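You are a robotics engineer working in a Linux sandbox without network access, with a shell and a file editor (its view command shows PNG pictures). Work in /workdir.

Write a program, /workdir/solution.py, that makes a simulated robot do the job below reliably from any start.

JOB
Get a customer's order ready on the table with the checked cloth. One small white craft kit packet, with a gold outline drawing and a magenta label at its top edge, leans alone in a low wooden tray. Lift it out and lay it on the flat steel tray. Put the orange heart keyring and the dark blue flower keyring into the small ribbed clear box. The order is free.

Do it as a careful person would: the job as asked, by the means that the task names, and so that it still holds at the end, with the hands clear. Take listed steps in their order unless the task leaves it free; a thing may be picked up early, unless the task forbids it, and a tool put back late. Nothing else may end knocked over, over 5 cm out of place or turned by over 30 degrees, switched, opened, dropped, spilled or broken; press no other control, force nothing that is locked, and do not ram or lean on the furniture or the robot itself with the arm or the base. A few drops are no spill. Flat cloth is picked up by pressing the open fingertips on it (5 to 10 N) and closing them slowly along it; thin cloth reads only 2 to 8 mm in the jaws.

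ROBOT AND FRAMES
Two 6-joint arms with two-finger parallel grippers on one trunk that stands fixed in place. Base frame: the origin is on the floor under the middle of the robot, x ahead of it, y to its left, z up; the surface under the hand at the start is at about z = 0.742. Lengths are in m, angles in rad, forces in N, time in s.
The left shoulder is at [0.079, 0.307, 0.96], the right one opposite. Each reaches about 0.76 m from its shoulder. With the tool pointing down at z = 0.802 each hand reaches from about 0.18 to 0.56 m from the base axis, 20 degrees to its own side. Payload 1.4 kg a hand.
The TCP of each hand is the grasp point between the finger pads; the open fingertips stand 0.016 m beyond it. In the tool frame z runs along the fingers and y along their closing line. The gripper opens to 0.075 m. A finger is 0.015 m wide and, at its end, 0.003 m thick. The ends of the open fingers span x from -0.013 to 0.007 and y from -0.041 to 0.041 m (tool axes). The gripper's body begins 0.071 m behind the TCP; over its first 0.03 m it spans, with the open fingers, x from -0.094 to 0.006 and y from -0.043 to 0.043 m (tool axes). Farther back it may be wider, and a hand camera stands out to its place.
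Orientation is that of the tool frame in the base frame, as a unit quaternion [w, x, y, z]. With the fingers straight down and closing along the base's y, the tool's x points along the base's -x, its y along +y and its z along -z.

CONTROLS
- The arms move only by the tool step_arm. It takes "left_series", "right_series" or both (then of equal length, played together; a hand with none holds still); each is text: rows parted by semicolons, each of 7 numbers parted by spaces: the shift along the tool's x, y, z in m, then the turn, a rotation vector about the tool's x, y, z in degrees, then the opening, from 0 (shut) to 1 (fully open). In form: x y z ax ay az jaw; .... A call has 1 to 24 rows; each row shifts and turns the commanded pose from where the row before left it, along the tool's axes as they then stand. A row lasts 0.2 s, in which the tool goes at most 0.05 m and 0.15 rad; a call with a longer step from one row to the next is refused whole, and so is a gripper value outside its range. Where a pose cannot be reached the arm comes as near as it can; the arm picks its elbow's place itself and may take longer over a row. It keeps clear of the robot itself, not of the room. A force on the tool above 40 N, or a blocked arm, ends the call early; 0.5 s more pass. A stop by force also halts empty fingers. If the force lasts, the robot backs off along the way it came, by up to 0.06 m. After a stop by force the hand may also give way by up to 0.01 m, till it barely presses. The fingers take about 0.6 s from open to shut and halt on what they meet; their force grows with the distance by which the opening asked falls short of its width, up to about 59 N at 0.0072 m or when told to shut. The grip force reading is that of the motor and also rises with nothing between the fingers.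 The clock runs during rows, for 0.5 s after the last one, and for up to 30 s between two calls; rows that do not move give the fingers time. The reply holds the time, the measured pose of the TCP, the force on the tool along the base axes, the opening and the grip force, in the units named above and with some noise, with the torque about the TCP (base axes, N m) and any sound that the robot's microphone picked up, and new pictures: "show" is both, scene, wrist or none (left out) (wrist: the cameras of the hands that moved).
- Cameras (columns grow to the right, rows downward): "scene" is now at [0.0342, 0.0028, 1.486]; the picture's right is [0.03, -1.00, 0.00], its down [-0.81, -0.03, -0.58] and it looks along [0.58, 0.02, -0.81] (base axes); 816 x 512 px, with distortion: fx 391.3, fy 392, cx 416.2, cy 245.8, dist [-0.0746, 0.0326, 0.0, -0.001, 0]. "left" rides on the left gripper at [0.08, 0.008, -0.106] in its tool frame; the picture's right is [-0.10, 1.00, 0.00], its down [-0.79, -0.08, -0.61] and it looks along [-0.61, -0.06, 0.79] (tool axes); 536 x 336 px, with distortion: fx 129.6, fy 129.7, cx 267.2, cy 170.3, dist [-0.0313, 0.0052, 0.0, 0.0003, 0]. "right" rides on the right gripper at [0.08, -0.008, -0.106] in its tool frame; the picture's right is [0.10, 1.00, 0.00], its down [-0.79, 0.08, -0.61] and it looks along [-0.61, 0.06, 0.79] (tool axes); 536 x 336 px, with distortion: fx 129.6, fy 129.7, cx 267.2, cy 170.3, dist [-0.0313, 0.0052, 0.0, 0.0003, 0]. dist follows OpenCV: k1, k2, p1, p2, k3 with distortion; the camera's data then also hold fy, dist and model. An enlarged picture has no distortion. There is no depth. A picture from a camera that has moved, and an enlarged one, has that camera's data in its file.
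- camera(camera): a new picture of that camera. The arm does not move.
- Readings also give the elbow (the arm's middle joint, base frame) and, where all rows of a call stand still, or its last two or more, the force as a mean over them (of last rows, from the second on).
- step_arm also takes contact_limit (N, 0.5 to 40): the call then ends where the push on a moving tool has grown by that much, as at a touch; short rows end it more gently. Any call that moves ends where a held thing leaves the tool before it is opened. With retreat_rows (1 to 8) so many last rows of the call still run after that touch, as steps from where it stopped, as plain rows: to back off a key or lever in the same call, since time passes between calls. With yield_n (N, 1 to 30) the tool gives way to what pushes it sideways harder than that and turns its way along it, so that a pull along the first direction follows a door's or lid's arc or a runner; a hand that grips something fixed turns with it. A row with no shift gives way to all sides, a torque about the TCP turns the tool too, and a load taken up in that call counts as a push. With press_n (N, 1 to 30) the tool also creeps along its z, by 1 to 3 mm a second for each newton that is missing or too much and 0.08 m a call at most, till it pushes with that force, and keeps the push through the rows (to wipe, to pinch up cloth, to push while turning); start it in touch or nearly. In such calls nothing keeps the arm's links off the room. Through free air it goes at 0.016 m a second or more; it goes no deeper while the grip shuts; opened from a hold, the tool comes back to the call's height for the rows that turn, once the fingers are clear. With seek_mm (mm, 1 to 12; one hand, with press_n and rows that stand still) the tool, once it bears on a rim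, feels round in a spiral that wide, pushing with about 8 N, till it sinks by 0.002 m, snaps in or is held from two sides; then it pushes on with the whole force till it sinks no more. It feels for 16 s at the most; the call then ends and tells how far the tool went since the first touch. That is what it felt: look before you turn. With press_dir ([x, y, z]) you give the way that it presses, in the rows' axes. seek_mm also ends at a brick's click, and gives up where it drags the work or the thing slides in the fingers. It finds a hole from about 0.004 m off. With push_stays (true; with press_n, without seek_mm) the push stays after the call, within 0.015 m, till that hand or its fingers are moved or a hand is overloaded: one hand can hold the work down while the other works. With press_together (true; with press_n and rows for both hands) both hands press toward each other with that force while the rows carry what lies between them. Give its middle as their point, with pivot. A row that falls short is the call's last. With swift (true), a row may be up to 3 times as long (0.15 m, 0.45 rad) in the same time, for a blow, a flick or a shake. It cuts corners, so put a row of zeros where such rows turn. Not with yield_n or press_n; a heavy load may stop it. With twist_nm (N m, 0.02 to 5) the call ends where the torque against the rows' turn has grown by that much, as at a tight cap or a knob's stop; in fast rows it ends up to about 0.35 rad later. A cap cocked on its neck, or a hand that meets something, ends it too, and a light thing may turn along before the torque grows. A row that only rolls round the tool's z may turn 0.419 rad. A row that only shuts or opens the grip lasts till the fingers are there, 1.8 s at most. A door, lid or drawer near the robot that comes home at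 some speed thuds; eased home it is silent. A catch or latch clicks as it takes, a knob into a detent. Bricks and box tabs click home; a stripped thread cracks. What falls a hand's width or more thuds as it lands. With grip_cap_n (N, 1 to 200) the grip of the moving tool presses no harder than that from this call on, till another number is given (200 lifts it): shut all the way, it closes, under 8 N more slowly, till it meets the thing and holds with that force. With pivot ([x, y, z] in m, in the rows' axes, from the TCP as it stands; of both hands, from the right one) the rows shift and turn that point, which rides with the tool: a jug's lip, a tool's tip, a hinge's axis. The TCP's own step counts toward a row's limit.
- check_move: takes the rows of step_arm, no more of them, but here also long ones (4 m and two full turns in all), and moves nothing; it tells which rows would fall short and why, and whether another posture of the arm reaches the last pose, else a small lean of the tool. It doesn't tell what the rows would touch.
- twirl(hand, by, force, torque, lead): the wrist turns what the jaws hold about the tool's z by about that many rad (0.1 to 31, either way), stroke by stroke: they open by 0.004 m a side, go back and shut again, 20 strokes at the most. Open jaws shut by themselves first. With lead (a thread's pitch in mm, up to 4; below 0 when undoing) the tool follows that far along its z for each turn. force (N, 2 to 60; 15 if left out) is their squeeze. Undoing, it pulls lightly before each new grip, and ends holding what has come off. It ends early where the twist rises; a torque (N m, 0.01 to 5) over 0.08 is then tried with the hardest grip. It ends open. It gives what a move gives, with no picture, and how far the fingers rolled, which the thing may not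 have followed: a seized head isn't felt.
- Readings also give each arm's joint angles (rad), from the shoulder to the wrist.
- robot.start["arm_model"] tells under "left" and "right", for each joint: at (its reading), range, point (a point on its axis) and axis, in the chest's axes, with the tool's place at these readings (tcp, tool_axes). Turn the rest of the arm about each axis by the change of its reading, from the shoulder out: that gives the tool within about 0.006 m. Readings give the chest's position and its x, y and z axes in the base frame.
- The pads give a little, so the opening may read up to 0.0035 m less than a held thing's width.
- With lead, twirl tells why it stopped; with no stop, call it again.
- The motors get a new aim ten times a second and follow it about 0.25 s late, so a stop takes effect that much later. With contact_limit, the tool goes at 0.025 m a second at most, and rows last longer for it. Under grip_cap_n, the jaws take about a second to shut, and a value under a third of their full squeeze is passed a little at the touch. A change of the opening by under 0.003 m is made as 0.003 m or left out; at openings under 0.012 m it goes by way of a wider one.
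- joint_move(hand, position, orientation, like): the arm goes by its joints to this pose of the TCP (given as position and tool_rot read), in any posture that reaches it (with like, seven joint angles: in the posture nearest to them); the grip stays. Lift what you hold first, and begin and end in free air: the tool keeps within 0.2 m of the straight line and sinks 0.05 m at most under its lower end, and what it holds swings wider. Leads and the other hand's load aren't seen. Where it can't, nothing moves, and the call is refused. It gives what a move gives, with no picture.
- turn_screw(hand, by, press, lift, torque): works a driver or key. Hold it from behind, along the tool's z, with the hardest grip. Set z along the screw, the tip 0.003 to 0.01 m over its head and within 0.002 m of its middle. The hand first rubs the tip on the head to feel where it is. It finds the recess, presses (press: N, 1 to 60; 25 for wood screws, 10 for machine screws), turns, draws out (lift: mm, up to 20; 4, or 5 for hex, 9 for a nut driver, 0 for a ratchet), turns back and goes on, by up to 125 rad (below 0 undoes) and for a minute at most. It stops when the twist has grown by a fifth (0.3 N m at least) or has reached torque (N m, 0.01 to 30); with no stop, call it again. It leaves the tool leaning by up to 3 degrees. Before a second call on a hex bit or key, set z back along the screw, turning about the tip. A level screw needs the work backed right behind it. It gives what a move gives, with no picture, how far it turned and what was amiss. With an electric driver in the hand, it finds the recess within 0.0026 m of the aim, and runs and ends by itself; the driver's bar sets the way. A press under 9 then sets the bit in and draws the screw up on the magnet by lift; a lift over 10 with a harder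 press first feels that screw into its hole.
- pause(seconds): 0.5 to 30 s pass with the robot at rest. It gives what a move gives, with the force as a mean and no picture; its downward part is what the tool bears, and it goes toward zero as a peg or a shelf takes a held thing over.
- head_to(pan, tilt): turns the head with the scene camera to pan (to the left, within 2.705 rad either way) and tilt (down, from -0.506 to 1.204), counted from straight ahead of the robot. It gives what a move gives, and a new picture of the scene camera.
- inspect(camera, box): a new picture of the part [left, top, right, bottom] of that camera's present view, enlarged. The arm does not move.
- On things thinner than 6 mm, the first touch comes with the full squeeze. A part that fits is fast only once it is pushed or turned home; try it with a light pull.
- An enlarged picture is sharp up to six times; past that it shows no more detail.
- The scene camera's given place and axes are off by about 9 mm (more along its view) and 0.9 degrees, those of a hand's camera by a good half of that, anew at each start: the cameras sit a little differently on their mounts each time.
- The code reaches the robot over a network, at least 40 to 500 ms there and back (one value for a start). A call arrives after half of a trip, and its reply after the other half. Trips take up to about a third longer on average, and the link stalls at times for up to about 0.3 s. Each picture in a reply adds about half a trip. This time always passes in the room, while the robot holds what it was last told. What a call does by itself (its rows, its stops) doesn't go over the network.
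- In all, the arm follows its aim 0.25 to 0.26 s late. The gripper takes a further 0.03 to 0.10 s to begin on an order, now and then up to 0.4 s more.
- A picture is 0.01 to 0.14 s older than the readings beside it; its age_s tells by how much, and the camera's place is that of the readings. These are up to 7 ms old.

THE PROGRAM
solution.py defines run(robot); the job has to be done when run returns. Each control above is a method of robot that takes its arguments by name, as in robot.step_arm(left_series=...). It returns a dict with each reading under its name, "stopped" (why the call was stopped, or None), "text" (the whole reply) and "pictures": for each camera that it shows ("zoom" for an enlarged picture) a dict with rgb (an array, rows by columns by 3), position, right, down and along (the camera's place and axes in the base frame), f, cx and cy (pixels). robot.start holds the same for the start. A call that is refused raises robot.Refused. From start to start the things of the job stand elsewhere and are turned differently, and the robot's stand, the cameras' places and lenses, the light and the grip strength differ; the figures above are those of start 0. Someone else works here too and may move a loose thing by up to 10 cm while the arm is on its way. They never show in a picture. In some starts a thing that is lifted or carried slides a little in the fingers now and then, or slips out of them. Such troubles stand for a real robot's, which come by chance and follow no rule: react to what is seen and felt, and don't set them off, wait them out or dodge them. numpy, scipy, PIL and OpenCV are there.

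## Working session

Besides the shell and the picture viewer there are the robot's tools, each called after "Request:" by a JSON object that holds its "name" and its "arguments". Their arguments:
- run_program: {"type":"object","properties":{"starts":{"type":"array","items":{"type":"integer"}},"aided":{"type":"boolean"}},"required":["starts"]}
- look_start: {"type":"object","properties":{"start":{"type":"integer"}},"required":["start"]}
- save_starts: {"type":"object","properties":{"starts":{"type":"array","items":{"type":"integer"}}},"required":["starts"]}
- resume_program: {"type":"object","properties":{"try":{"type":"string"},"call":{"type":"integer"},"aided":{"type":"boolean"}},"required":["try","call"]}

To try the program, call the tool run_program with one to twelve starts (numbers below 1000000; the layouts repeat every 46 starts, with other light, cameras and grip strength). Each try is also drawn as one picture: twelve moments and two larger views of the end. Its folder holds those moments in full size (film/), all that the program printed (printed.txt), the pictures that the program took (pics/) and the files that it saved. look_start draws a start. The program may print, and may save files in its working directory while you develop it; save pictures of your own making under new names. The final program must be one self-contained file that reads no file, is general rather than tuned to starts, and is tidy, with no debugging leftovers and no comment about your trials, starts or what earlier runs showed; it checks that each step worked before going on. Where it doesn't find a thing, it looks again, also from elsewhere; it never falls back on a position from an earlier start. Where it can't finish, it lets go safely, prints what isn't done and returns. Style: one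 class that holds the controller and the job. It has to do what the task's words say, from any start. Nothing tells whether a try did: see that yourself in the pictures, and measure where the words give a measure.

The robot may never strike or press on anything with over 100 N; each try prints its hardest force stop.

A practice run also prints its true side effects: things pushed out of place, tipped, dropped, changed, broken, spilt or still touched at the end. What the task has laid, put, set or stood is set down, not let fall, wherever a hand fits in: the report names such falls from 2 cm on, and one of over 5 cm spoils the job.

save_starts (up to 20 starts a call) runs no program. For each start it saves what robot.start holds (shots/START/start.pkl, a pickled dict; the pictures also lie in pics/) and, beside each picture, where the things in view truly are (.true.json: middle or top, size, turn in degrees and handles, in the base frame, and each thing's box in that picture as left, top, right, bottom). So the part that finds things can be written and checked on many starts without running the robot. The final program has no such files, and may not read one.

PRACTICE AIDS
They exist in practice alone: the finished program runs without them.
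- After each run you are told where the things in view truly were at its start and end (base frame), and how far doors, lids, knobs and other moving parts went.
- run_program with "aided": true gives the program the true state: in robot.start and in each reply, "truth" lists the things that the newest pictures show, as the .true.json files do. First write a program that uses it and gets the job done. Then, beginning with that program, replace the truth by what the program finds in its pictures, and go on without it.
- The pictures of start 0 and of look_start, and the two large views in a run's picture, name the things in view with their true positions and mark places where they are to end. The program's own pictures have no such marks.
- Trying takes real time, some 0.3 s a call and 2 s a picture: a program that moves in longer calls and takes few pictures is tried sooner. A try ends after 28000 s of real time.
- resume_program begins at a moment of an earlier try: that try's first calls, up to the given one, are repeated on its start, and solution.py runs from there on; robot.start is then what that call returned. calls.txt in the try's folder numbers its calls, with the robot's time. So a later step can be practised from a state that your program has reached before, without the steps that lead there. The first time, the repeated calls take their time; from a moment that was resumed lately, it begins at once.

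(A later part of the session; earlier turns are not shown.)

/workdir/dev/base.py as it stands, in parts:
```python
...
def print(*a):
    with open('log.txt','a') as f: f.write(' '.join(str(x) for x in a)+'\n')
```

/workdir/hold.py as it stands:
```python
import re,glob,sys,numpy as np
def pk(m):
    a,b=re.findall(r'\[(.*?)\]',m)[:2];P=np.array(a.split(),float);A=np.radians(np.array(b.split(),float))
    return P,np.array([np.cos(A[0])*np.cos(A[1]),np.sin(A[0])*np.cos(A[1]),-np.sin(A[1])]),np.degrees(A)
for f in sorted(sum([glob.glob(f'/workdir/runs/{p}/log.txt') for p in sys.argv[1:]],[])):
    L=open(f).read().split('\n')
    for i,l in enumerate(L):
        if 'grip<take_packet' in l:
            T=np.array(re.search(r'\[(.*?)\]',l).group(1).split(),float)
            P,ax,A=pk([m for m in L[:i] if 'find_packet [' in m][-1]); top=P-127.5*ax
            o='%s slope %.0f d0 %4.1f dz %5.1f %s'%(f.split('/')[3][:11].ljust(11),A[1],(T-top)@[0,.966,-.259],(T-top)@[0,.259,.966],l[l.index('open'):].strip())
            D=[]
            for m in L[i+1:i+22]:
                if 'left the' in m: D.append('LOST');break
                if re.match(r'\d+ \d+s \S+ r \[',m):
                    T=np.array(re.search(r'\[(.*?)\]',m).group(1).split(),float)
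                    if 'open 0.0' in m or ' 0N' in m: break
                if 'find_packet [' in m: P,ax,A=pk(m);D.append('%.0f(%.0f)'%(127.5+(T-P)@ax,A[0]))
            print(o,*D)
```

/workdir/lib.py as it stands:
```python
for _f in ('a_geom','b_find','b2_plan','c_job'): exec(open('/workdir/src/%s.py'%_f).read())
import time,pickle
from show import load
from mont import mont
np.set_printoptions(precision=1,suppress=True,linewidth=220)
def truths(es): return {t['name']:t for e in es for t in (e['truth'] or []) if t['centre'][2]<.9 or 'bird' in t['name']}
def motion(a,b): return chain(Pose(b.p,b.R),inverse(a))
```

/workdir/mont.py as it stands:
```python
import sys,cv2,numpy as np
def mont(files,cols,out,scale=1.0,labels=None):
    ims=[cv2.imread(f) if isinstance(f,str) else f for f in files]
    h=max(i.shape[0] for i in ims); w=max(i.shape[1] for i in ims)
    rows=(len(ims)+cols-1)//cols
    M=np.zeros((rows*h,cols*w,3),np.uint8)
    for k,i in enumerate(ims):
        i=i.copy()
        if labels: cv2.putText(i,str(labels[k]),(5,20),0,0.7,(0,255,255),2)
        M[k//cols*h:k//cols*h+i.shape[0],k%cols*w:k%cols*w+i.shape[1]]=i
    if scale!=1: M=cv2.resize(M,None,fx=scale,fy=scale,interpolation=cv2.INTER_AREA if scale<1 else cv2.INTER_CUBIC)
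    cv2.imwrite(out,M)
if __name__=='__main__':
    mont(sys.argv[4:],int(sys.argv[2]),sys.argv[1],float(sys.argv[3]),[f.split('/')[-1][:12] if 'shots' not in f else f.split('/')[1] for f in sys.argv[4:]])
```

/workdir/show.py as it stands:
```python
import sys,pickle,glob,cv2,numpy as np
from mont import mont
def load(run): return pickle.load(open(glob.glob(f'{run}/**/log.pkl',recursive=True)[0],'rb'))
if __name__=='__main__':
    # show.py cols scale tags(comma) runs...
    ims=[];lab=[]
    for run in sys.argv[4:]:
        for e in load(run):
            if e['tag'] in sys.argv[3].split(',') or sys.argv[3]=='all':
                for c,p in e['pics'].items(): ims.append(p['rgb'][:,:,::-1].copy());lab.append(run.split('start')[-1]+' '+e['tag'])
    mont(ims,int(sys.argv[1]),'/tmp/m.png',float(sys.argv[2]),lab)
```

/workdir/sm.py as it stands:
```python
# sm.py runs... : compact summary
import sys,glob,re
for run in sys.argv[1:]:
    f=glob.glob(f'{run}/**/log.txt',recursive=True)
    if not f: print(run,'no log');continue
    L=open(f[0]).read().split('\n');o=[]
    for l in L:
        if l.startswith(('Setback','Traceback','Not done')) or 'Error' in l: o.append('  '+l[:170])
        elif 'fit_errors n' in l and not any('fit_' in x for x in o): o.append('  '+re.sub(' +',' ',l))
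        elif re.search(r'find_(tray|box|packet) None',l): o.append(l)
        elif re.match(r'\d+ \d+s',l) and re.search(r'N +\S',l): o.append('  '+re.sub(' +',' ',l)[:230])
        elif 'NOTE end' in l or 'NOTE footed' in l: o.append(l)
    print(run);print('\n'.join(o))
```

Request:
{"name": "run_program", "arguments": {"starts": [69,70,99,72,74,75,76,78,79,80,81,116], "aided": true}}

```text
start 69: the program ran to its end; ended at 384 s after 209 calls; force stops 0; side effects: none; picture: runs/021_start69/film.png
truly, at the start (base frame, m): bird small batik kit middle [0.529, 0.217, 0.827], turned 180.0 degrees; bun tray middle [0.5, 0.0, 0.751], turned 180.0 degrees; heart keyring middle [0.401, -0.239, 0.745], turned -11.0 degrees; ribbed clear box middle [0.529, -0.316, 0.767], turned 102.0 degrees; flower keyring middle [0.45, -0.146, 0.745], turned 114.0 degrees; wooden small kit tray middle [0.51, 0.22, 0.82], turned 180.0 degrees; heart keyring middle [0.688, -0.136, 0.949], turned -141.0 degrees; wooden big kit tray middle [0.685, 0.515, 1.03], turned 180.0 degrees; star keyring middle [0.735, -0.194, 0.949], turned -141.0 degrees; star keyring middle [0.689, -0.138, 1.169], turned -141.0 degrees; fish large batik kit middle [0.685, 0.477, 1.106], turned 180.0 degrees; butterfly large batik kit middle [0.685, 0.486, 1.104], turned 180.0 degrees; flower large batik kit middle [0.685, 0.469, 1.111], turned 180.0 degrees; turtle large batik kit middle [0.685, 0.46, 1.119], turned 180.0 degrees; pegboard stand middle [0.756, -0.205, 1.06], turned 129.0 degrees; flower keyring middle [0.778, -0.25, 0.949], turned -141.0 degrees
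truly, at the end (base frame, m): bird small batik kit middle [0.511, -0.014, 0.759], turned 89.0 degrees; bun tray middle [0.5, 0.0, 0.751], turned 180.0 degrees; heart keyring middle [0.525, -0.317, 0.749], turned 0.0 degrees; ribbed clear box middle [0.527, -0.314, 0.767], turned 100.0 degrees; flower keyring middle [0.516, -0.326, 0.756], turned 143.0 degrees; wooden small kit tray middle [0.51, 0.22, 0.82], turned 180.0 degrees; wooden big kit tray middle [0.685, 0.515, 1.03], turned 180.0 degrees; butterfly large batik kit middle [0.685, 0.486, 1.104], turned 180.0 degrees; fish large batik kit middle [0.685, 0.477, 1.106], turned 180.0 degrees

start 70: the program ran to its end; ended at 219 s after 132 calls; force stops 0; side effects: none; picture: runs/021_start70/film.png
truly, at the start (base frame, m): bird small batik kit middle [0.53, 0.267, 0.827], turned 180.0 degrees; bun tray middle [0.5, 0.05, 0.751], turned 180.0 degrees; heart keyring middle [0.354, -0.154, 0.745], turned 174.0 degrees; ribbed clear box middle [0.518, -0.279, 0.767], turned 90.0 degrees; flower keyring middle [0.539, -0.178, 0.745], turned -92.0 degrees; wooden small kit tray middle [0.51, 0.27, 0.82], turned 180.0 degrees; heart keyring middle [0.688, -0.086, 0.949], turned -141.0 degrees; star keyring middle [0.735, -0.144, 0.949], turned -141.0 degrees; star keyring middle [0.689, -0.088, 1.169], turned -141.0 degrees; wooden big kit tray middle [0.685, 0.565, 1.03], turned 180.0 degrees; flower large batik kit middle [0.685, 0.519, 1.111], turned 180.0 degrees; fish large batik kit middle [0.685, 0.527, 1.106], turned 180.0 degrees; turtle large batik kit middle [0.685, 0.51, 1.119], turned 180.0 degrees; butterfly large batik kit middle [0.685, 0.536, 1.104], turned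 180.0 degrees; pegboard stand middle [0.756, -0.155, 1.06], turned 129.0 degrees; flower keyring middle [0.778, -0.2, 0.949], turned -141.0 degrees
truly, at the end (base frame, m): bird small batik kit middle [0.513, 0.047, 0.764], turned 93.0 degrees; bun tray middle [0.499, 0.049, 0.751], turned 180.0 degrees; heart keyring middle [0.53, -0.29, 0.749], turned -134.0 degrees; ribbed clear box middle [0.52, -0.28, 0.767], turned 91.0 degrees; flower keyring middle [0.524, -0.281, 0.756], turned -7.0 degrees; wooden small kit tray middle [0.51, 0.271, 0.82], turned -180.0 degrees; wooden big kit tray middle [0.685, 0.565, 1.03], turned 180.0 degrees; fish large batik kit middle [0.685, 0.527, 1.106], turned 180.0 degrees; butterfly large batik kit middle [0.685, 0.536, 1.104], turned 180.0 degrees; flower large batik kit middle [0.685, 0.519, 1.111], turned 180.0 degrees; turtle large batik kit middle [0.685, 0.51, 1.119], turned 180.0 degrees

start 99: the program ran to its end; ended at 218 s after 124 calls; force stops 0; side effects: none; picture: runs/021_start99/film.png
truly, at the start (base frame, m): bird small batik kit middle [0.58, 0.317, 0.827], turned 180.0 degrees; bun tray middle [0.55, 0.1, 0.751], turned 180.0 degrees; heart keyring middle [0.446, -0.076, 0.745], turned 86.0 degrees; ribbed clear box middle [0.453, -0.227, 0.767], turned 99.0 degrees; flower keyring middle [0.592, -0.038, 0.745], turned -99.0 degrees; wooden small kit tray middle [0.56, 0.32, 0.82], turned 180.0 degrees
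truly, at the end (base frame, m): bird small batik kit middle [0.546, 0.086, 0.764], turned 91.0 degrees; bun tray middle [0.549, 0.1, 0.751], turned 180.0 degrees; heart keyring middle [0.444, -0.275, 0.749], turned 13.0 degrees; ribbed clear box middle [0.442, -0.282, 0.767], turned 100.0 degrees; flower keyring middle [0.442, -0.293, 0.755], turned -116.0 degrees; wooden small kit tray middle [0.56, 0.319, 0.82], turned 180.0 degrees

start 72: the program ran to its end; ended at 287 s after 156 calls; force stops 0; side effects: none; picture: runs/021_start72/film.png
truly, at the start (base frame, m): bird small batik kit middle [0.53, 0.317, 0.827], turned 180.0 degrees; bun tray middle [0.5, 0.1, 0.751], turned 180.0 degrees; heart keyring middle [0.412, -0.061, 0.745], turned 83.0 degrees; ribbed clear box middle [0.533, -0.22, 0.767], turned -5.0 degrees; flower keyring middle [0.498, -0.064, 0.745], turned 148.0 degrees; wooden small kit tray middle [0.51, 0.32, 0.82], turned 180.0 degrees; heart keyring middle [0.688, -0.036, 0.949], turned -141.0 degrees; star keyring middle [0.735, -0.094, 0.949], turned -141.0 degrees; wooden big kit tray middle [0.685, 0.615, 1.03], turned 180.0 degrees; star keyring middle [0.689, -0.038, 1.169], turned -141.0 degrees
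truly, at the end (base frame, m): bird small batik kit middle [0.505, 0.087, 0.758], turned 90.0 degrees; bun tray middle [0.499, 0.1, 0.751], turned 180.0 degrees; heart keyring middle [0.534, -0.215, 0.749], turned -6.0 degrees; ribbed clear box middle [0.533, -0.221, 0.767], turned -5.0 degrees; flower keyring middle [0.498, -0.064, 0.745], turned 148.0 degrees; heart keyring middle [0.688, -0.036, 0.949], turned -141.0 degrees; star keyring middle [0.735, -0.094, 0.949], turned -141.0 degrees; flower keyring middle [0.778, -0.15, 0.949], turned -141.0 degrees; pegboard stand middle [0.756, -0.105, 1.06], turned 129.0 degrees; wooden small kit tray middle [0.51, 0.319, 0.82], turned 180.0 degrees; star keyring middle [0.689, -0.038, 1.169], turned -141.0 degrees; wooden big kit tray middle [0.685, 0.615, 1.03], turned 180.0 degrees

start 74: the program ran to its end; ended at 191 s after 120 calls; force stops 0; side effects: none; picture: runs/021_start74/film.png
truly, at the start (base frame, m): bird small batik kit middle [0.53, 0.267, 0.827], turned 180.0 degrees; bun tray middle [0.5, 0.05, 0.751], turned 180.0 degrees; heart keyring middle [0.351, -0.115, 0.745], turned -176.0 degrees; ribbed clear box middle [0.457, -0.303, 0.767], turned 20.0 degrees; flower keyring middle [0.513, -0.146, 0.745], turned -60.0 degrees; wooden small kit tray middle [0.51, 0.27, 0.82], turned 180.0 degrees; heart keyring middle [0.688, -0.086, 0.949], turned -141.0 degrees; wooden big kit tray middle [0.685, 0.565, 1.03], turned 180.0 degrees; star keyring middle [0.689, -0.088, 1.169], turned -141.0 degrees; flower large batik kit middle [0.685, 0.519, 1.111], turned 180.0 degrees; fish large batik kit middle [0.685, 0.527, 1.106], turned 180.0 degrees; butterfly large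 batik kit middle [0.685, 0.536, 1.104], turned 180.0 degrees; turtle large batik kit middle [0.685, 0.51, 1.119], turned 180.0 degrees; star keyring middle [0.735, -0.144, 0.949], turned -141.0 degrees
truly, at the end (base frame, m): bird small batik kit middle [0.509, 0.04, 0.764], turned 90.0 degrees; bun tray middle [0.5, 0.05, 0.751], turned 180.0 degrees; heart keyring middle [0.459, -0.309, 0.749], turned -20.0 degrees; ribbed clear box middle [0.457, -0.303, 0.767], turned 20.0 degrees; flower keyring middle [0.456, -0.304, 0.756], turned -76.0 degrees; wooden small kit tray middle [0.51, 0.269, 0.82], turned 180.0 degrees; wooden big kit tray middle [0.685, 0.565, 1.03], turned 180.0 degrees; butterfly large batik kit middle [0.685, 0.536, 1.104], turned 180.0 degrees; fish large batik kit middle [0.685, 0.527, 1.106], turned 180.0 degrees; flower large batik kit middle [0.685, 0.519, 1.111], turned 180.0 degrees

start 75: the program ran to its end; ended at 246 s after 136 calls; force stops 0; side effects: none; picture: runs/021_start75/film.png
truly, at the start (base frame, m): bird small batik kit middle [0.53, 0.267, 0.827], turned 180.0 degrees; bun tray middle [0.5, 0.05, 0.751], turned 180.0 degrees; heart keyring middle [0.411, -0.117, 0.745], turned -167.0 degrees; ribbed clear box middle [0.481, -0.272, 0.767], turned -1.0 degrees; flower keyring middle [0.545, -0.146, 0.745], turned -130.0 degrees; wooden small kit tray middle [0.51, 0.27, 0.82], turned 180.0 degrees; heart keyring middle [0.688, -0.086, 0.949], turned -141.0 degrees; wooden big kit tray middle [0.685, 0.565, 1.03], turned 180.0 degrees; flower large batik kit middle [0.685, 0.519, 1.111], turned 180.0 degrees; turtle large batik kit middle [0.685, 0.51, 1.119], turned 180.0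 degrees; fish large batik kit middle [0.685, 0.527, 1.106], turned 180.0 degrees; butterfly large batik kit middle [0.685, 0.536, 1.104], turned 180.0 degrees; star keyring middle [0.735, -0.144, 0.949], turned -141.0 degrees; star keyring middle [0.689, -0.088, 1.169], turned -141.0 degrees
truly, at the end (base frame, m): bird small batik kit middle [0.512, 0.036, 0.759], turned 89.0 degrees; bun tray middle [0.5, 0.05, 0.751], turned 180.0 degrees; heart keyring middle [0.405, -0.249, 0.749], turned -93.0 degrees; ribbed clear box middle [0.407, -0.257, 0.767], turned -1.0 degrees; flower keyring middle [0.407, -0.256, 0.756], turned -178.0 degrees; wooden small kit tray middle [0.511, 0.261, 0.82], turned -180.0 degrees; wooden big kit tray middle [0.685, 0.565, 1.03], turned 180.0 degrees

start 76: the program ran to its end; ended at 190 s after 112 calls; force stops 0; side effects: none; picture: runs/021_start76/film.png
truly, at the start (base frame, m): bird small batik kit middle [0.529, 0.217, 0.827], turned 180.0 degrees; bun tray middle [0.5, 0.0, 0.751], turned 180.0 degrees; heart keyring middle [0.366, -0.31, 0.745], turned 156.0 degrees; ribbed clear box middle [0.481, -0.328, 0.767], turned 144.0 degrees; flower keyring middle [0.508, -0.206, 0.745], turned -169.0 degrees; wooden small kit tray middle [0.51, 0.22, 0.82], turned 180.0 degrees; wooden big kit tray middle [0.685, 0.515, 1.03], turned 180.0 degrees; fish large batik kit middle [0.685, 0.477, 1.106], turned 180.0 degrees; flower large batik kit middle [0.685, 0.469, 1.111], turned 180.0 degrees; butterfly large batik kit middle [0.685, 0.486, 1.104], turned 180.0 degrees; turtle large batik kit middle [0.685, 0.46, 1.119], turned 180.0 degrees; heart keyring middle [0.688, -0.136, 0.949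], turned -141.0 degrees; star keyring middle [0.735, -0.194, 0.949], turned -141.0 degrees
truly, at the end (base frame, m): bird small batik kit middle [0.497, -0.015, 0.759], turned 90.0 degrees; bun tray middle [0.5, 0.0, 0.751], turned 180.0 degrees; heart keyring middle [0.483, -0.331, 0.749], turned 96.0 degrees; ribbed clear box middle [0.481, -0.328, 0.767], turned 144.0 degrees; flower keyring middle [0.481, -0.329, 0.756], turned -125.0 degrees; wooden small kit tray middle [0.51, 0.22, 0.82], turned 180.0 degrees; wooden big kit tray middle [0.685, 0.515, 1.03], turned 180.0 degrees; butterfly large batik kit middle [0.685, 0.486, 1.104], turned 180.0 degrees; fish large batik kit middle [0.685, 0.477, 1.106], turned 180.0 degrees; flower large batik kit middle [0.685, 0.469, 1.111], turned 180.0 degrees; turtle large batik kit middle [0.685, 0.46, 1.119], turned 180.0 degrees

start 78: the program ran to its end; ended at 192 s after 111 calls; force stops 0; side effects: none; picture: runs/021_start78/film.png
truly, at the start (base frame, m): bird small batik kit middle [0.529, 0.217, 0.827], turned 180.0 degrees; bun tray middle [0.5, 0.0, 0.751], turned 180.0 degrees; heart keyring middle [0.435, -0.17, 0.745], turned 107.0 degrees; ribbed clear box middle [0.492, -0.306, 0.767], turned 59.0 degrees; flower keyring middle [0.52, -0.189, 0.745], turned -97.0 degrees; wooden small kit tray middle [0.51, 0.22, 0.82], turned 180.0 degrees; wooden big kit tray middle [0.685, 0.515, 1.03], turned 180.0 degrees; heart keyring middle [0.688, -0.136, 0.949], turned -141.0 degrees; butterfly large batik kit middle [0.685, 0.486, 1.104], turned 180.0 degrees; fish large batik kit middle [0.685, 0.477, 1.106], turned 180.0 degrees; flower large batik kit middle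 [0.685, 0.469, 1.111], turned 180.0 degrees; turtle large batik kit middle [0.685, 0.46, 1.119], turned 180.0 degrees; star keyring middle [0.689, -0.138, 1.169], turned -141.0 degrees; star keyring middle [0.735, -0.194, 0.949], turned -141.0 degrees
truly, at the end (base frame, m): bird small batik kit middle [0.499, -0.014, 0.759], turned 90.0 degrees; bun tray middle [0.5, 0.0, 0.751], turned 180.0 degrees; heart keyring middle [0.489, -0.304, 0.749], turned 56.0 degrees; ribbed clear box middle [0.492, -0.306, 0.767], turned 59.0 degrees; flower keyring middle [0.495, -0.309, 0.756], turned -37.0 degrees; wooden small kit tray middle [0.51, 0.22, 0.82], turned 180.0 degrees; wooden big kit tray middle [0.685, 0.515, 1.03], turned 180.0 degrees

start 79: the program ran to its end; ended at 204 s after 128 calls; force stops 0; side effects: none; picture: runs/021_start79/film.png
truly, at the start (base frame, m): bird small batik kit middle [0.53, 0.267, 0.827], turned 180.0 degrees; bun tray middle [0.5, 0.05, 0.751], turned 180.0 degrees; heart keyring middle [0.466, -0.148, 0.745], turned 124.0 degrees; ribbed clear box middle [0.412, -0.262, 0.767], turned -72.0 degrees; flower keyring middle [0.543, -0.236, 0.745], turned -1.0 degrees; wooden small kit tray middle [0.51, 0.27, 0.82], turned 180.0 degrees; wooden big kit tray middle [0.685, 0.565, 1.03], turned 180.0 degrees; heart keyring middle [0.688, -0.086, 0.949], turned -141.0 degrees; flower large batik kit middle [0.685, 0.519, 1.111], turned 180.0 degrees; fish large batik kit middle [0.685, 0.527, 1.106], turned 180.0 degrees; turtle large batik kit middle [0.685, 0.51, 1.119], turned 180.0 degrees; butterfly large batik kit middle [0.685, 0.536, 1.104], turned 180.0 degrees; star keyring middle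 [0.689, -0.088, 1.169], turned -141.0 degrees
truly, at the end (base frame, m): bird small batik kit middle [0.502, 0.039, 0.764], turned 91.0 degrees; bun tray middle [0.5, 0.05, 0.751], turned 180.0 degrees; heart keyring middle [0.409, -0.263, 0.749], turned 106.0 degrees; ribbed clear box middle [0.412, -0.262, 0.767], turned -72.0 degrees; flower keyring middle [0.41, -0.257, 0.756], turned -32.0 degrees; wooden small kit tray middle [0.51, 0.269, 0.82], turned 180.0 degrees; wooden big kit tray middle [0.685, 0.565, 1.03], turned 180.0 degrees; fish large batik kit middle [0.685, 0.527, 1.106], turned 180.0 degrees; flower large batik kit middle [0.685, 0.519, 1.111], turned 180.0 degrees; butterfly large batik kit middle [0.685, 0.536, 1.104], turned 180.0 degrees; turtle large batik kit middle [0.685, 0.51, 1.119], turned 180.0 degrees

start 80: the program ran to its end; ended at 187 s after 120 calls; force stops 0; side effects: none; picture: runs/021_start80/film.png
truly, at the start (base frame, m): bird small batik kit middle [0.53, 0.317, 0.827], turned 180.0 degrees; bun tray middle [0.5, 0.1, 0.751], turned 180.0 degrees; heart keyring middle [0.403, -0.105, 0.745], turned -73.0 degrees; ribbed clear box middle [0.525, -0.2, 0.767], turned -119.0 degrees; flower keyring middle [0.521, -0.06, 0.745], turned -124.0 degrees; wooden small kit tray middle [0.51, 0.32, 0.82], turned 180.0 degrees; heart keyring middle [0.688, -0.036, 0.949], turned -141.0 degrees; wooden big kit tray middle [0.685, 0.615, 1.03], turned 180.0 degrees; star keyring middle [0.735, -0.094, 0.949], turned -141.0 degrees; star keyring middle [0.689, -0.038, 1.169], turned -141.0 degrees
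truly, at the end (base frame, m): bird small batik kit middle [0.504, 0.096, 0.761], turned 91.0 degrees; bun tray middle [0.5, 0.1, 0.751], turned 180.0 degrees; heart keyring middle [0.53, -0.203, 0.749], turned -31.0 degrees; ribbed clear box middle [0.526, -0.202, 0.767], turned -118.0 degrees; flower keyring middle [0.524, -0.208, 0.756], turned -155.0 degrees; wooden small kit tray middle [0.51, 0.32, 0.82], turned 180.0 degrees; wooden big kit tray middle [0.685, 0.615, 1.03], turned 180.0 degrees; flower large batik kit middle [0.685, 0.569, 1.111], turned 180.0 degrees; turtle large batik kit middle [0.685, 0.56, 1.119], turned 180.0 degrees; fish large batik kit middle [0.685, 0.577, 1.106], turned 180.0 degrees; butterfly large batik kit middle [0.685, 0.586, 1.104], turned 180.0 degrees

start 81: the program ran to its end; ended at 226 s after 138 calls; force stops 0; side effects: none; picture: runs/021_start81/film.png
truly, at the start (base frame, m): bird small batik kit middle [0.53, 0.267, 0.827], turned 180.0 degrees; bun tray middle [0.5, 0.05, 0.751], turned 180.0 degrees; heart keyring middle [0.366, -0.126, 0.745], turned 136.0 degrees; ribbed clear box middle [0.416, -0.26, 0.767], turned 174.0 degrees; flower keyring middle [0.543, -0.206, 0.745], turned -88.0 degrees; heart keyring middle [0.688, -0.086, 0.949], turned -141.0 degrees; wooden small kit tray middle [0.51, 0.27, 0.82], turned 180.0 degrees; star keyring middle [0.735, -0.144, 0.949], turned -141.0 degrees; wooden big kit tray middle [0.685, 0.565, 1.03], turned 180.0 degrees; star keyring middle [0.689, -0.088, 1.169], turned -141.0 degrees; flower large batik kit middle [0.685, 0.519, 1.111], turned 180.0 degrees; turtle large batik kit middle [0.685, 0.51, 1.119], turned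 180.0 degrees; fish large batik kit middle [0.685, 0.527, 1.106], turned 180.0 degrees; butterfly large batik kit middle [0.685, 0.536, 1.104], turned 180.0 degrees; pegboard stand middle [0.756, -0.155, 1.06], turned 129.0 degrees; flower keyring middle [0.778, -0.2, 0.949], turned -141.0 degrees
truly, at the end (base frame, m): bird small batik kit middle [0.502, 0.036, 0.758], turned 90.0 degrees; bun tray middle [0.5, 0.05, 0.751], turned 180.0 degrees; heart keyring middle [0.415, -0.351, 0.749], turned 168.0 degrees; ribbed clear box middle [0.416, -0.347, 0.767], turned 174.0 degrees; flower keyring middle [0.414, -0.344, 0.756], turned -86.0 degrees; wooden small kit tray middle [0.51, 0.27, 0.82], turned 180.0 degrees; wooden big kit tray middle [0.685, 0.565, 1.03], turned 180.0 degrees; butterfly large batik kit middle [0.685, 0.536, 1.104], turned 180.0 degrees; fish large batik kit middle [0.685, 0.527, 1.106], turned 180.0 degrees; flower large batik kit middle [0.685, 0.519, 1.111], turned 180.0 degrees; turtle large batik kit middle [0.685, 0.51, 1.119], turned 180.0 degrees

start 116: the program ran to its end; ended at 210 s after 127 calls; force stops 0; side effects: none; picture: runs/021_start116/film.png
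truly, at the start (base frame, m): bird small batik kit middle [0.53, 0.267, 0.827], turned 180.0 degrees; bun tray middle [0.5, 0.05, 0.751], turned 180.0 degrees; heart keyring middle [0.354, -0.154, 0.745], turned 174.0 degrees; ribbed clear box middle [0.518, -0.279, 0.767], turned 90.0 degrees; flower keyring middle [0.539, -0.178, 0.745], turned -92.0 degrees; wooden small kit tray middle [0.51, 0.27, 0.82], turned 180.0 degrees; heart keyring middle [0.688, -0.086, 0.949], turned -141.0 degrees; wooden big kit tray middle [0.685, 0.565, 1.03], turned 180.0 degrees; star keyring middle [0.735, -0.144, 0.949], turned -141.0 degrees; flower large batik kit middle [0.685, 0.519, 1.111], turned 180.0 degrees; fish large batik kit middle [0.685, 0.527, 1.106], turned 180.0 degrees; turtle large batik kit middle [0.685, 0.51, 1.119], turned 180.0 degrees; butterfly large batik kit middle [0.685, 0.536, 1.104], turned 180.0 degrees; star keyring middle [0.689, -0.088, 1.169], turned -141.0 degrees
truly, at the end (base frame, m): bird small batik kit middle [0.497, 0.045, 0.761], turned 91.0 degrees; bun tray middle [0.496, 0.049, 0.751], turned -180.0 degrees; heart keyring middle [0.525, -0.29, 0.749], turned -137.0 degrees; ribbed clear box middle [0.519, -0.28, 0.767], turned 91.0 degrees; flower keyring middle [0.521, -0.282, 0.756], turned -97.0 degrees; wooden small kit tray middle [0.51, 0.269, 0.82], turned -180.0 degrees; wooden big kit tray middle [0.685, 0.565, 1.03], turned 180.0 degrees; fish large batik kit middle [0.685, 0.527, 1.106], turned 180.0 degrees; flower large batik kit middle [0.685, 0.519, 1.111], turned 180.0 degrees; butterfly large batik kit middle [0.685, 0.536, 1.104], turned 180.0 degrees; turtle large batik kit middle [0.685, 0.51, 1.119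], turned 180.0 degrees
```

```bash
cd /workdir && python3 sm.py runs/021_* | grep -v fit_errors | cut -c1-220; python3 hold.py '021_*'
```

```text
runs/021_start116
   NOTE end [497.  45. 761.] 91.0 2
runs/021_start69
  Setback: the keyring catches on the box
  Setback: the keyring catches on the box
  Setback: the keyring catches on the box
   NOTE end [511. -14. 759.] 89.0 4
runs/021_start70
  52 92s follow<rise<drop_charm r [ 513.4 -175.7 833.3] F [ 2. 0. -0.] open 22.6 0N stopped in row 3 (right hand): the held thing left the tool; the commanded pose is now the measured one
  Setback: the right hand was stopped: stopped in row 3 (right hand): the held thing left the tool; the commanded pose is now the measured one
  103 173s follow<park<lay_packet l [479.8 307.1 897.2] F [ 1. -1. -2.] open 0.0 39N stopped in row 7 (right hand): the held thing left the tool; the commanded pose is now the measured one
  Setback: the left hand was stopped: stopped in row 7 (right hand): the held thing left the tool; the commanded pose is now the measured one
   NOTE end [513.  47. 764.] 93.0 0
runs/021_start72
  Setback: the fingers missed the orange heart keyring
  Setback: the dark blue flower keyring isn't where it was
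  Setback: the dark blue flower keyring isn't where it was
  Setback: the dark blue flower keyring isn't where it was
  Setback: the dark blue flower keyring isn't where it was
  Setback: the dark blue flower keyring isn't where it was
  Setback: the dark blue flower keyring isn't where it was
  Traceback (most recent call last):
  RuntimeError: the dark blue flower keyring isn't where it was
  Traceback (most recent call last):
  KeyError: 'too many setbacks'
runs/021_start74
   NOTE end [509.  40. 764.] 90.0 0
runs/021_start75
   find_box None
   find_box None
  Setback: the clear box isn't where it was
   NOTE end [512.  36. 759.] 89.0 4
runs/021_start76
   NOTE end [497. -15. 759.] 90.0 4
runs/021_start78
   NOTE end [499. -14. 759.] 90.0 4
runs/021_start79
  Setback: the fingers missed the dark blue flower keyring
   NOTE end [502.  39. 764.] 91.0 0
runs/021_start80
   NOTE end [504.  96. 761.] 91.0 2
runs/021_start81
   find_box None
   find_box None
  Setback: the clear box isn't where it was
   NOTE end [502.  36. 758.] 90.0 4
runs/021_start99
   find_box None
   NOTE end [546.  86. 764.] 91.0 0
021_start11 slope 49 d0 18.0 dz  -7.1 open 24.1 22N 20(94) 26(-0) 27(-0)
021_start69 slope 49 d0 17.6 dz -10.2 open 22.7 21N 17(94) 18(0) 13(-1)
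021_start70 slope 48 d0 19.0 dz  -6.4 open 25.5 21N LOST
021_start72 slope 49 d0 18.8 dz  -7.2 open 23.8 23N 17(92) 26(0) 20(0)
021_start74 slope 49 d0 15.9 dz -11.4 open 19.7 23N 12(94) 17(0) 17(-0)
021_start75 slope 49 d0 18.1 dz  -7.2 open 23.3 20N 15(94) 18(0) 13(-0)
021_start76 slope 49 d0 15.4 dz  -8.7 open 21.1 22N 12(93) 21(0) 23(-0)
021_start78 slope 49 d0 17.1 dz  -9.1 open 21.1 26N 16(94) 23(1) 24(-0)
021_start79 slope 49 d0 18.6 dz  -8.4 open 23.7 21N 17(94) 25(3) 26(0)
021_start80 slope 49 d0 15.7 dz  -8.9 open 20.9 25N 13(93) 21(-1) 21(0)
021_start81 slope 49 d0 18.1 dz  -8.9 open 21.7 21N 18(91) 19(4) 18(0)
021_start99 slope 49 d0 17.2 dz  -8.3 open 22.7 22N 15(94) 25(0) 25(0)
```

```bash
cd /workdir && python3 - <<'EOF'
from lib import *
es=load('runs/021_start72')
P=[e for e in es if e['tag']=='pick_charm']
print([e['n'] for e in P])
S=[e for e in es if e['tag']=='see_small_things']
mont([cv2.resize(S[3]['pics']['zoom']['rgb'][:,:,::-1],(536,335))]+[e['pics']['zoom']['rgb'][:,:,::-1].copy() for e in P[1:4]],2,'/tmp/m.png',1.3)
EOF
grep -v fit_errors runs/021_start69/log.txt | cut -c1-130 | sed -n '/shows_in_box/,$p' | grep -E 'find_|grip<|drop_charm|Setback' | head -64
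```

```text
[26, 38, 58, 66, 74, 84, 94, 104, 156]
   find_box [ 535.  -314.    17.3]
   find_charm heart[ 535.6 -326.3  318.6]
   find_charm flower[ 464.6 -141.9  207. ]
   find_charm flower[ 464.5 -141.6  207. ]
142 282s grip<pick_charm<stow r [ 462.5 -143.5  758.4] F [ 0. -1.  3.] open 39.6 17N  
143 284s follow<rise<drop_charm r [ 462.4 -144.1  833.8] F [-0. -0. -4.] open 39.6 17N  
144 287s follow<travel<drop_charm r [ 534.5 -314.   833.6] F [-7. -1. -0.] open 39.4 16N  
   find_box [ 534.  -314.     0.3]
147 289s follow<settle<drop_charm r [ 534.6 -318.6  819.8] F [-9.  0.  0.] open 39.4 16N  
148 290s follow<settle<drop_charm r [ 535.5 -314.6  821.2] F [-5. -1. -1.] open 39.4 16N  
149 291s follow<settle<drop_charm r [ 528.7 -317.2  815.5] F [ 6. -0.  1.] open 39.4 16N  
150 291s follow<settle<drop_charm r [ 531.4 -315.3  817.5] F [-5. -0. -3.] open 39.4 16N  
151 293s follow<drop_charm<stow r [ 532.  -318.   772.3] F [-0. -0.  2.] open 39.4 16N  
152 294s grip<drop_charm<stow r [ 531.5 -317.8  771.1] F [-1.  1.  2.] open 46.4 0N  
153 296s follow<drop_charm<stow r [ 533.5 -316.8  850.8] F [-1.  0. -2.] open 46.4 0N  
   find_tray [506.   2.   0.]
   find_packet [533.  217.7 829.5] [89.5 37.3] [62. 95.]
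   find_packet [534.4 218.3 827.1] [89.5 37.2] [98. 96.]
   find_packet [541.2 198.4 833.8] [89.6 41.1] [96. 82.]
   find_packet [544.6 180.7 841.1] [89.6 45.8] [100.  78.]
   find_packet [543.3 170.9 845.9] [89.7 49. ] [100.  80.]
181 342s grip<take_packet<serve_packet r [545.  101.6 927.7] F [-0. -3.  1.] open 22.7 21N  
182 343s grip<holding<take_packet r [545.  101.6 927.7] F [-1. -2.  0.] open 22.7 21N  
183 344s grip<holding<serve_packet r [545.  101.6 927.7] F [-1. -0.  1.] open 22.5 21N  
   find_packet [534.9 205.5 891.2] [94.3 17.1] [100. 100.]
   find_packet [515.4  -5.6 879.3] [ 0.1 24.7] [77. 95.]
   find_packet [518.7  -9.6 832.5] [-0.7 25. ] [75. 95.]
   find_tray [506.   2.   0.]
   find_packet [510.3 -11.9 765. ] [-1.   1.2] [69. 95.]
   find_packet [510.1 -12.  765. ] [-1.1  1.3] [77. 97.]
   find_box [ 535.  -314.    17.3]
   find_charm None
   find_charm flower[ 536.7 -322.6  231. ]
   find_box [ 535.  -314.    17.3]
   find_charm None
   find_charm flower[ 536.7 -322.6  231. ]
   find_tray [506.   2.   0.]
   find_packet [509.8 -11.8 765.8] [-1.   1.2] [69. 95.]
   find_packet [510.6 -12.  764.3] [-1.1  1.2] [77. 98.]
```

View /tmp/m.png

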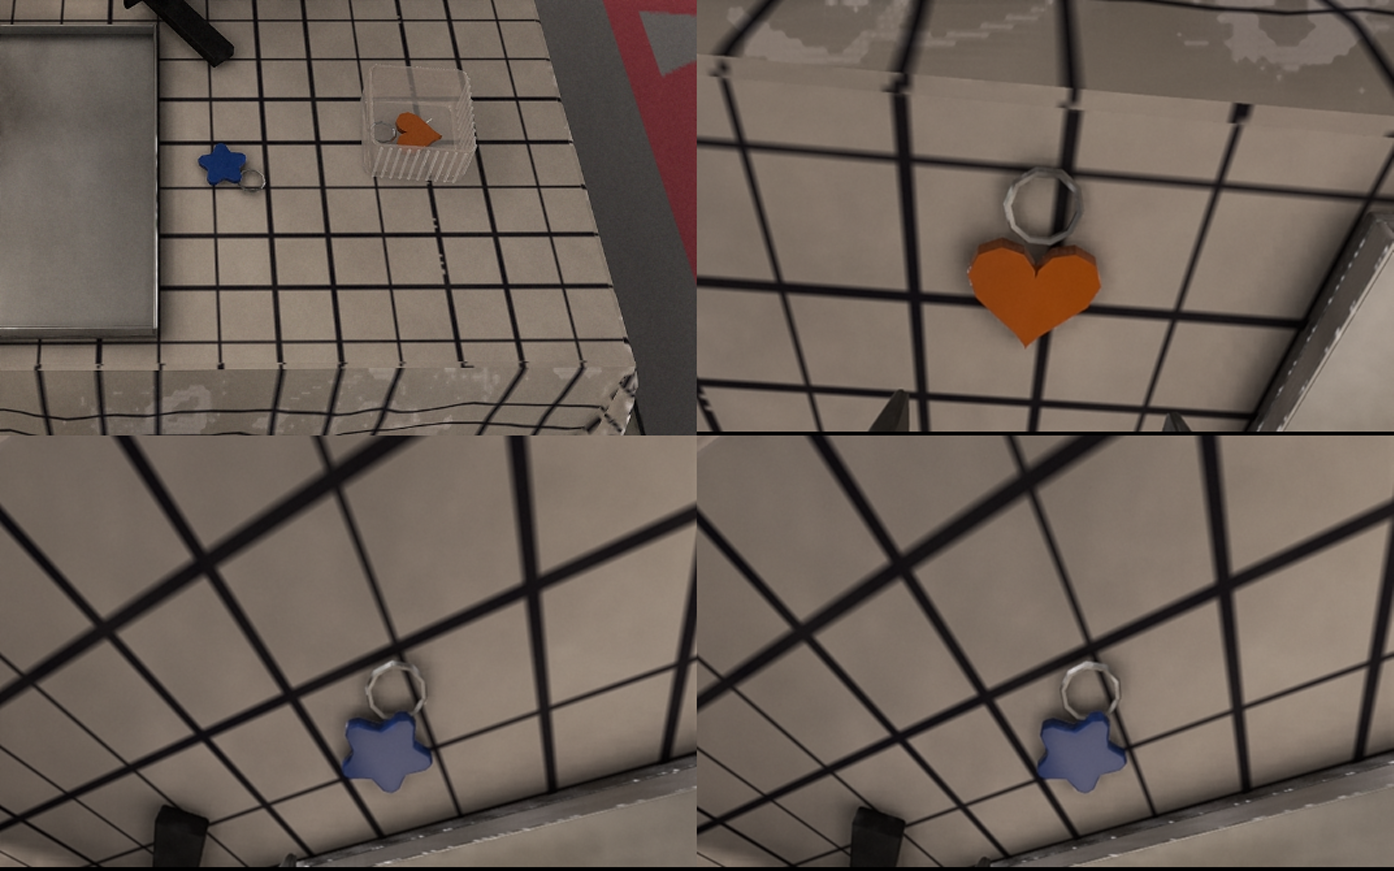

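```bash
cd /workdir && grep -v fit_errors runs/021_start69/log.txt | cut -c1-130 | sed -n '/squares_off/,$p' | grep -E 'find_|grip<|drop_charm|Setback|settled' | head -48;  python3 - <<'EOF'
from lib import *
es=load('runs/021_start69')
P=[e for e in es if e['tag']=='look_into']
print([e['n'] for e in P])
mont([e['pics']['zoom']['rgb'][:,:,::-1].copy() for e in P[:6]],3,'/tmp/m.png',1,[e['n'] for e in P[:6]])
EOF
```

```text
   find_box [ 536.  -315.    13.4]
   find_charm heart[ 403.6 -246.4   77.9]
   find_charm flower[ 464.6 -142.   207. ]
   find_charm heart[ 403.5 -245.3   80.2]
   settled [ 1.5 -0.3  1.3] [ 0.1 -0.2  0. ] q [ 10.  27. 120.  25.  77. -69.]
34 59s grip<pick_charm<stow r [ 403.1 -242.9  758.6] F [-2. -0.  4.] open 43.0 17N  
35 61s follow<rise<drop_charm r [ 402.3 -243.   834.8] F [ 0. -0. -3.] open 43.2 17N  
36 63s follow<travel<drop_charm r [ 537.8 -317.2  836.6] F [-6.  0.  0.] open 43.0 17N  
   find_box [ 534.  -315.    11.6]
39 69s follow<settle<drop_charm r [ 557.8 -395.6  827.3] F [ 0. -1.  0.] open 43.0 17N  
40 75s follow<settle<drop_charm r [ 557.7 -395.9  827.1] F [-10.  -0.   0.] open 43.0 17N  
41 80s follow<settle<drop_charm r [ 558.3 -394.1  827.2] F [-10.   1.  -0.] open 43.0 17N  
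42 85s follow<settle<drop_charm r [ 557.9 -394.7  826.9] F [ 2.  0. -1.] open 43.0 16N  
   settled [ 24.7 -83.6   3.7] [   1.2   -5.8 -170.7] q [  -7.   49.   70.   56.   91. -117.]
43 91s follow<drop_charm<stow r [ 559.  -394.9  776.4] F [-6.  0.  0.] open 43.0 17N  
44 91s grip<holding<stow r [ 559.3 -394.9  776.7] F [-2.  0.  0.] open 43.0 22N  
48 98s grip<put_back<stow r [ 399.  -239.8  758.9] F [-1. -0.  2.] open 54.9 0N  
Setback: the keyring catches on the box
   find_box [ 536.  -314.    13.9]
   find_charm heart[ 400.6 -245.3   77.9]
   find_charm flower[ 464.7 -141.9  207. ]
   find_charm heart[ 400.3 -244.2   77.9]
   settled [-1.3  0.  -0.6] [-0.1  0.2  0. ] q [ 11.  27. 121.  24.  78. -66.]
62 121s grip<pick_charm<stow r [ 400.6 -242.5  758. ] F [-0.  1.  4.] open 43.0 16N  
63 122s follow<rise<drop_charm r [ 402.3 -241.8  833.6] F [ 0.  0. -2.] open 43.0 16N  
64 125s follow<travel<drop_charm r [ 536.5 -318.   834.9] F [-9.  1.  0.] open 43.0 16N  
   find_box [ 534.  -315.    11.6]
67 131s follow<settle<drop_charm r [ 556.7 -394.8  825.8] F [-11.   1.   1.] open 43.0 16N  
68 136s follow<settle<drop_charm r [ 557.3 -394.3  827.1] F [-7.  0. -1.] open 43.0 16N  
69 142s follow<settle<drop_charm r [ 556.3 -394.2  826. ] F [-5. -1.  1.] open 43.0 16N  
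70 147s follow<settle<drop_charm r [ 557.5 -394.7  826.1] F [-8.  1.  0.] open 43.0 16N  
   settled [ 24.3 -83.9   3.4] [   1.2   -5.8 -170.7] q [  -7.   49.   70.   56.   91. -117.]
71 152s follow<drop_charm<stow r [ 556.8 -393.7  775.3] F [-7.  0.  2.] open 43.0 17N  
72 153s grip<holding<stow r [ 556.8 -393.7  775.3] F [-4.  1.  1.] open 43.0 22N  
76 160s grip<put_back<stow r [ 394.1 -239.7  759.1] F [-1.  0.  3.] open 54.9 0N  
Setback: the keyring catches on the box
   find_box [ 536.  -314.    13.9]
   find_charm heart[ 396.4 -244.7   75.6]
   find_charm flower[ 464.7 -142.   207. ]
   find_charm heart[ 396.1 -243.4   75.6]
   settled [-1.   0.6 -0.1] [ 0.2 -0.2  0.2] q [ 11.  26. 122.  22.  78. -64.]
87 182s grip<pick_charm<stow r [ 397.1 -241.8  758.5] F [-2.  0.  4.] open 43.0 17N  
88 183s follow<rise<drop_charm r [ 398.  -241.5  835.2] F [ 0. -0. -3.] open 43.0 17N  
89 185s follow<travel<drop_charm r [ 536.6 -316.8  835.3] F [-9.  0. -2.] open 43.0 17N  
   find_box [ 533.  -314.    11.6]
92 192s follow<settle<drop_charm r [ 555.2 -393.6  827.3] F [-11.   1.  -1.] open 43.0 16N  
93 197s follow<settle<drop_charm r [ 555.2 -393.6  827.3] F [-5. -0.  0.] open 43.0 17N  
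94 202s follow<settle<drop_charm r [ 555.3 -393.   827.8] F [-12.   1.   0.] open 43.0 17N  
[38, 66, 91, 120, 126, 146, 155]
```

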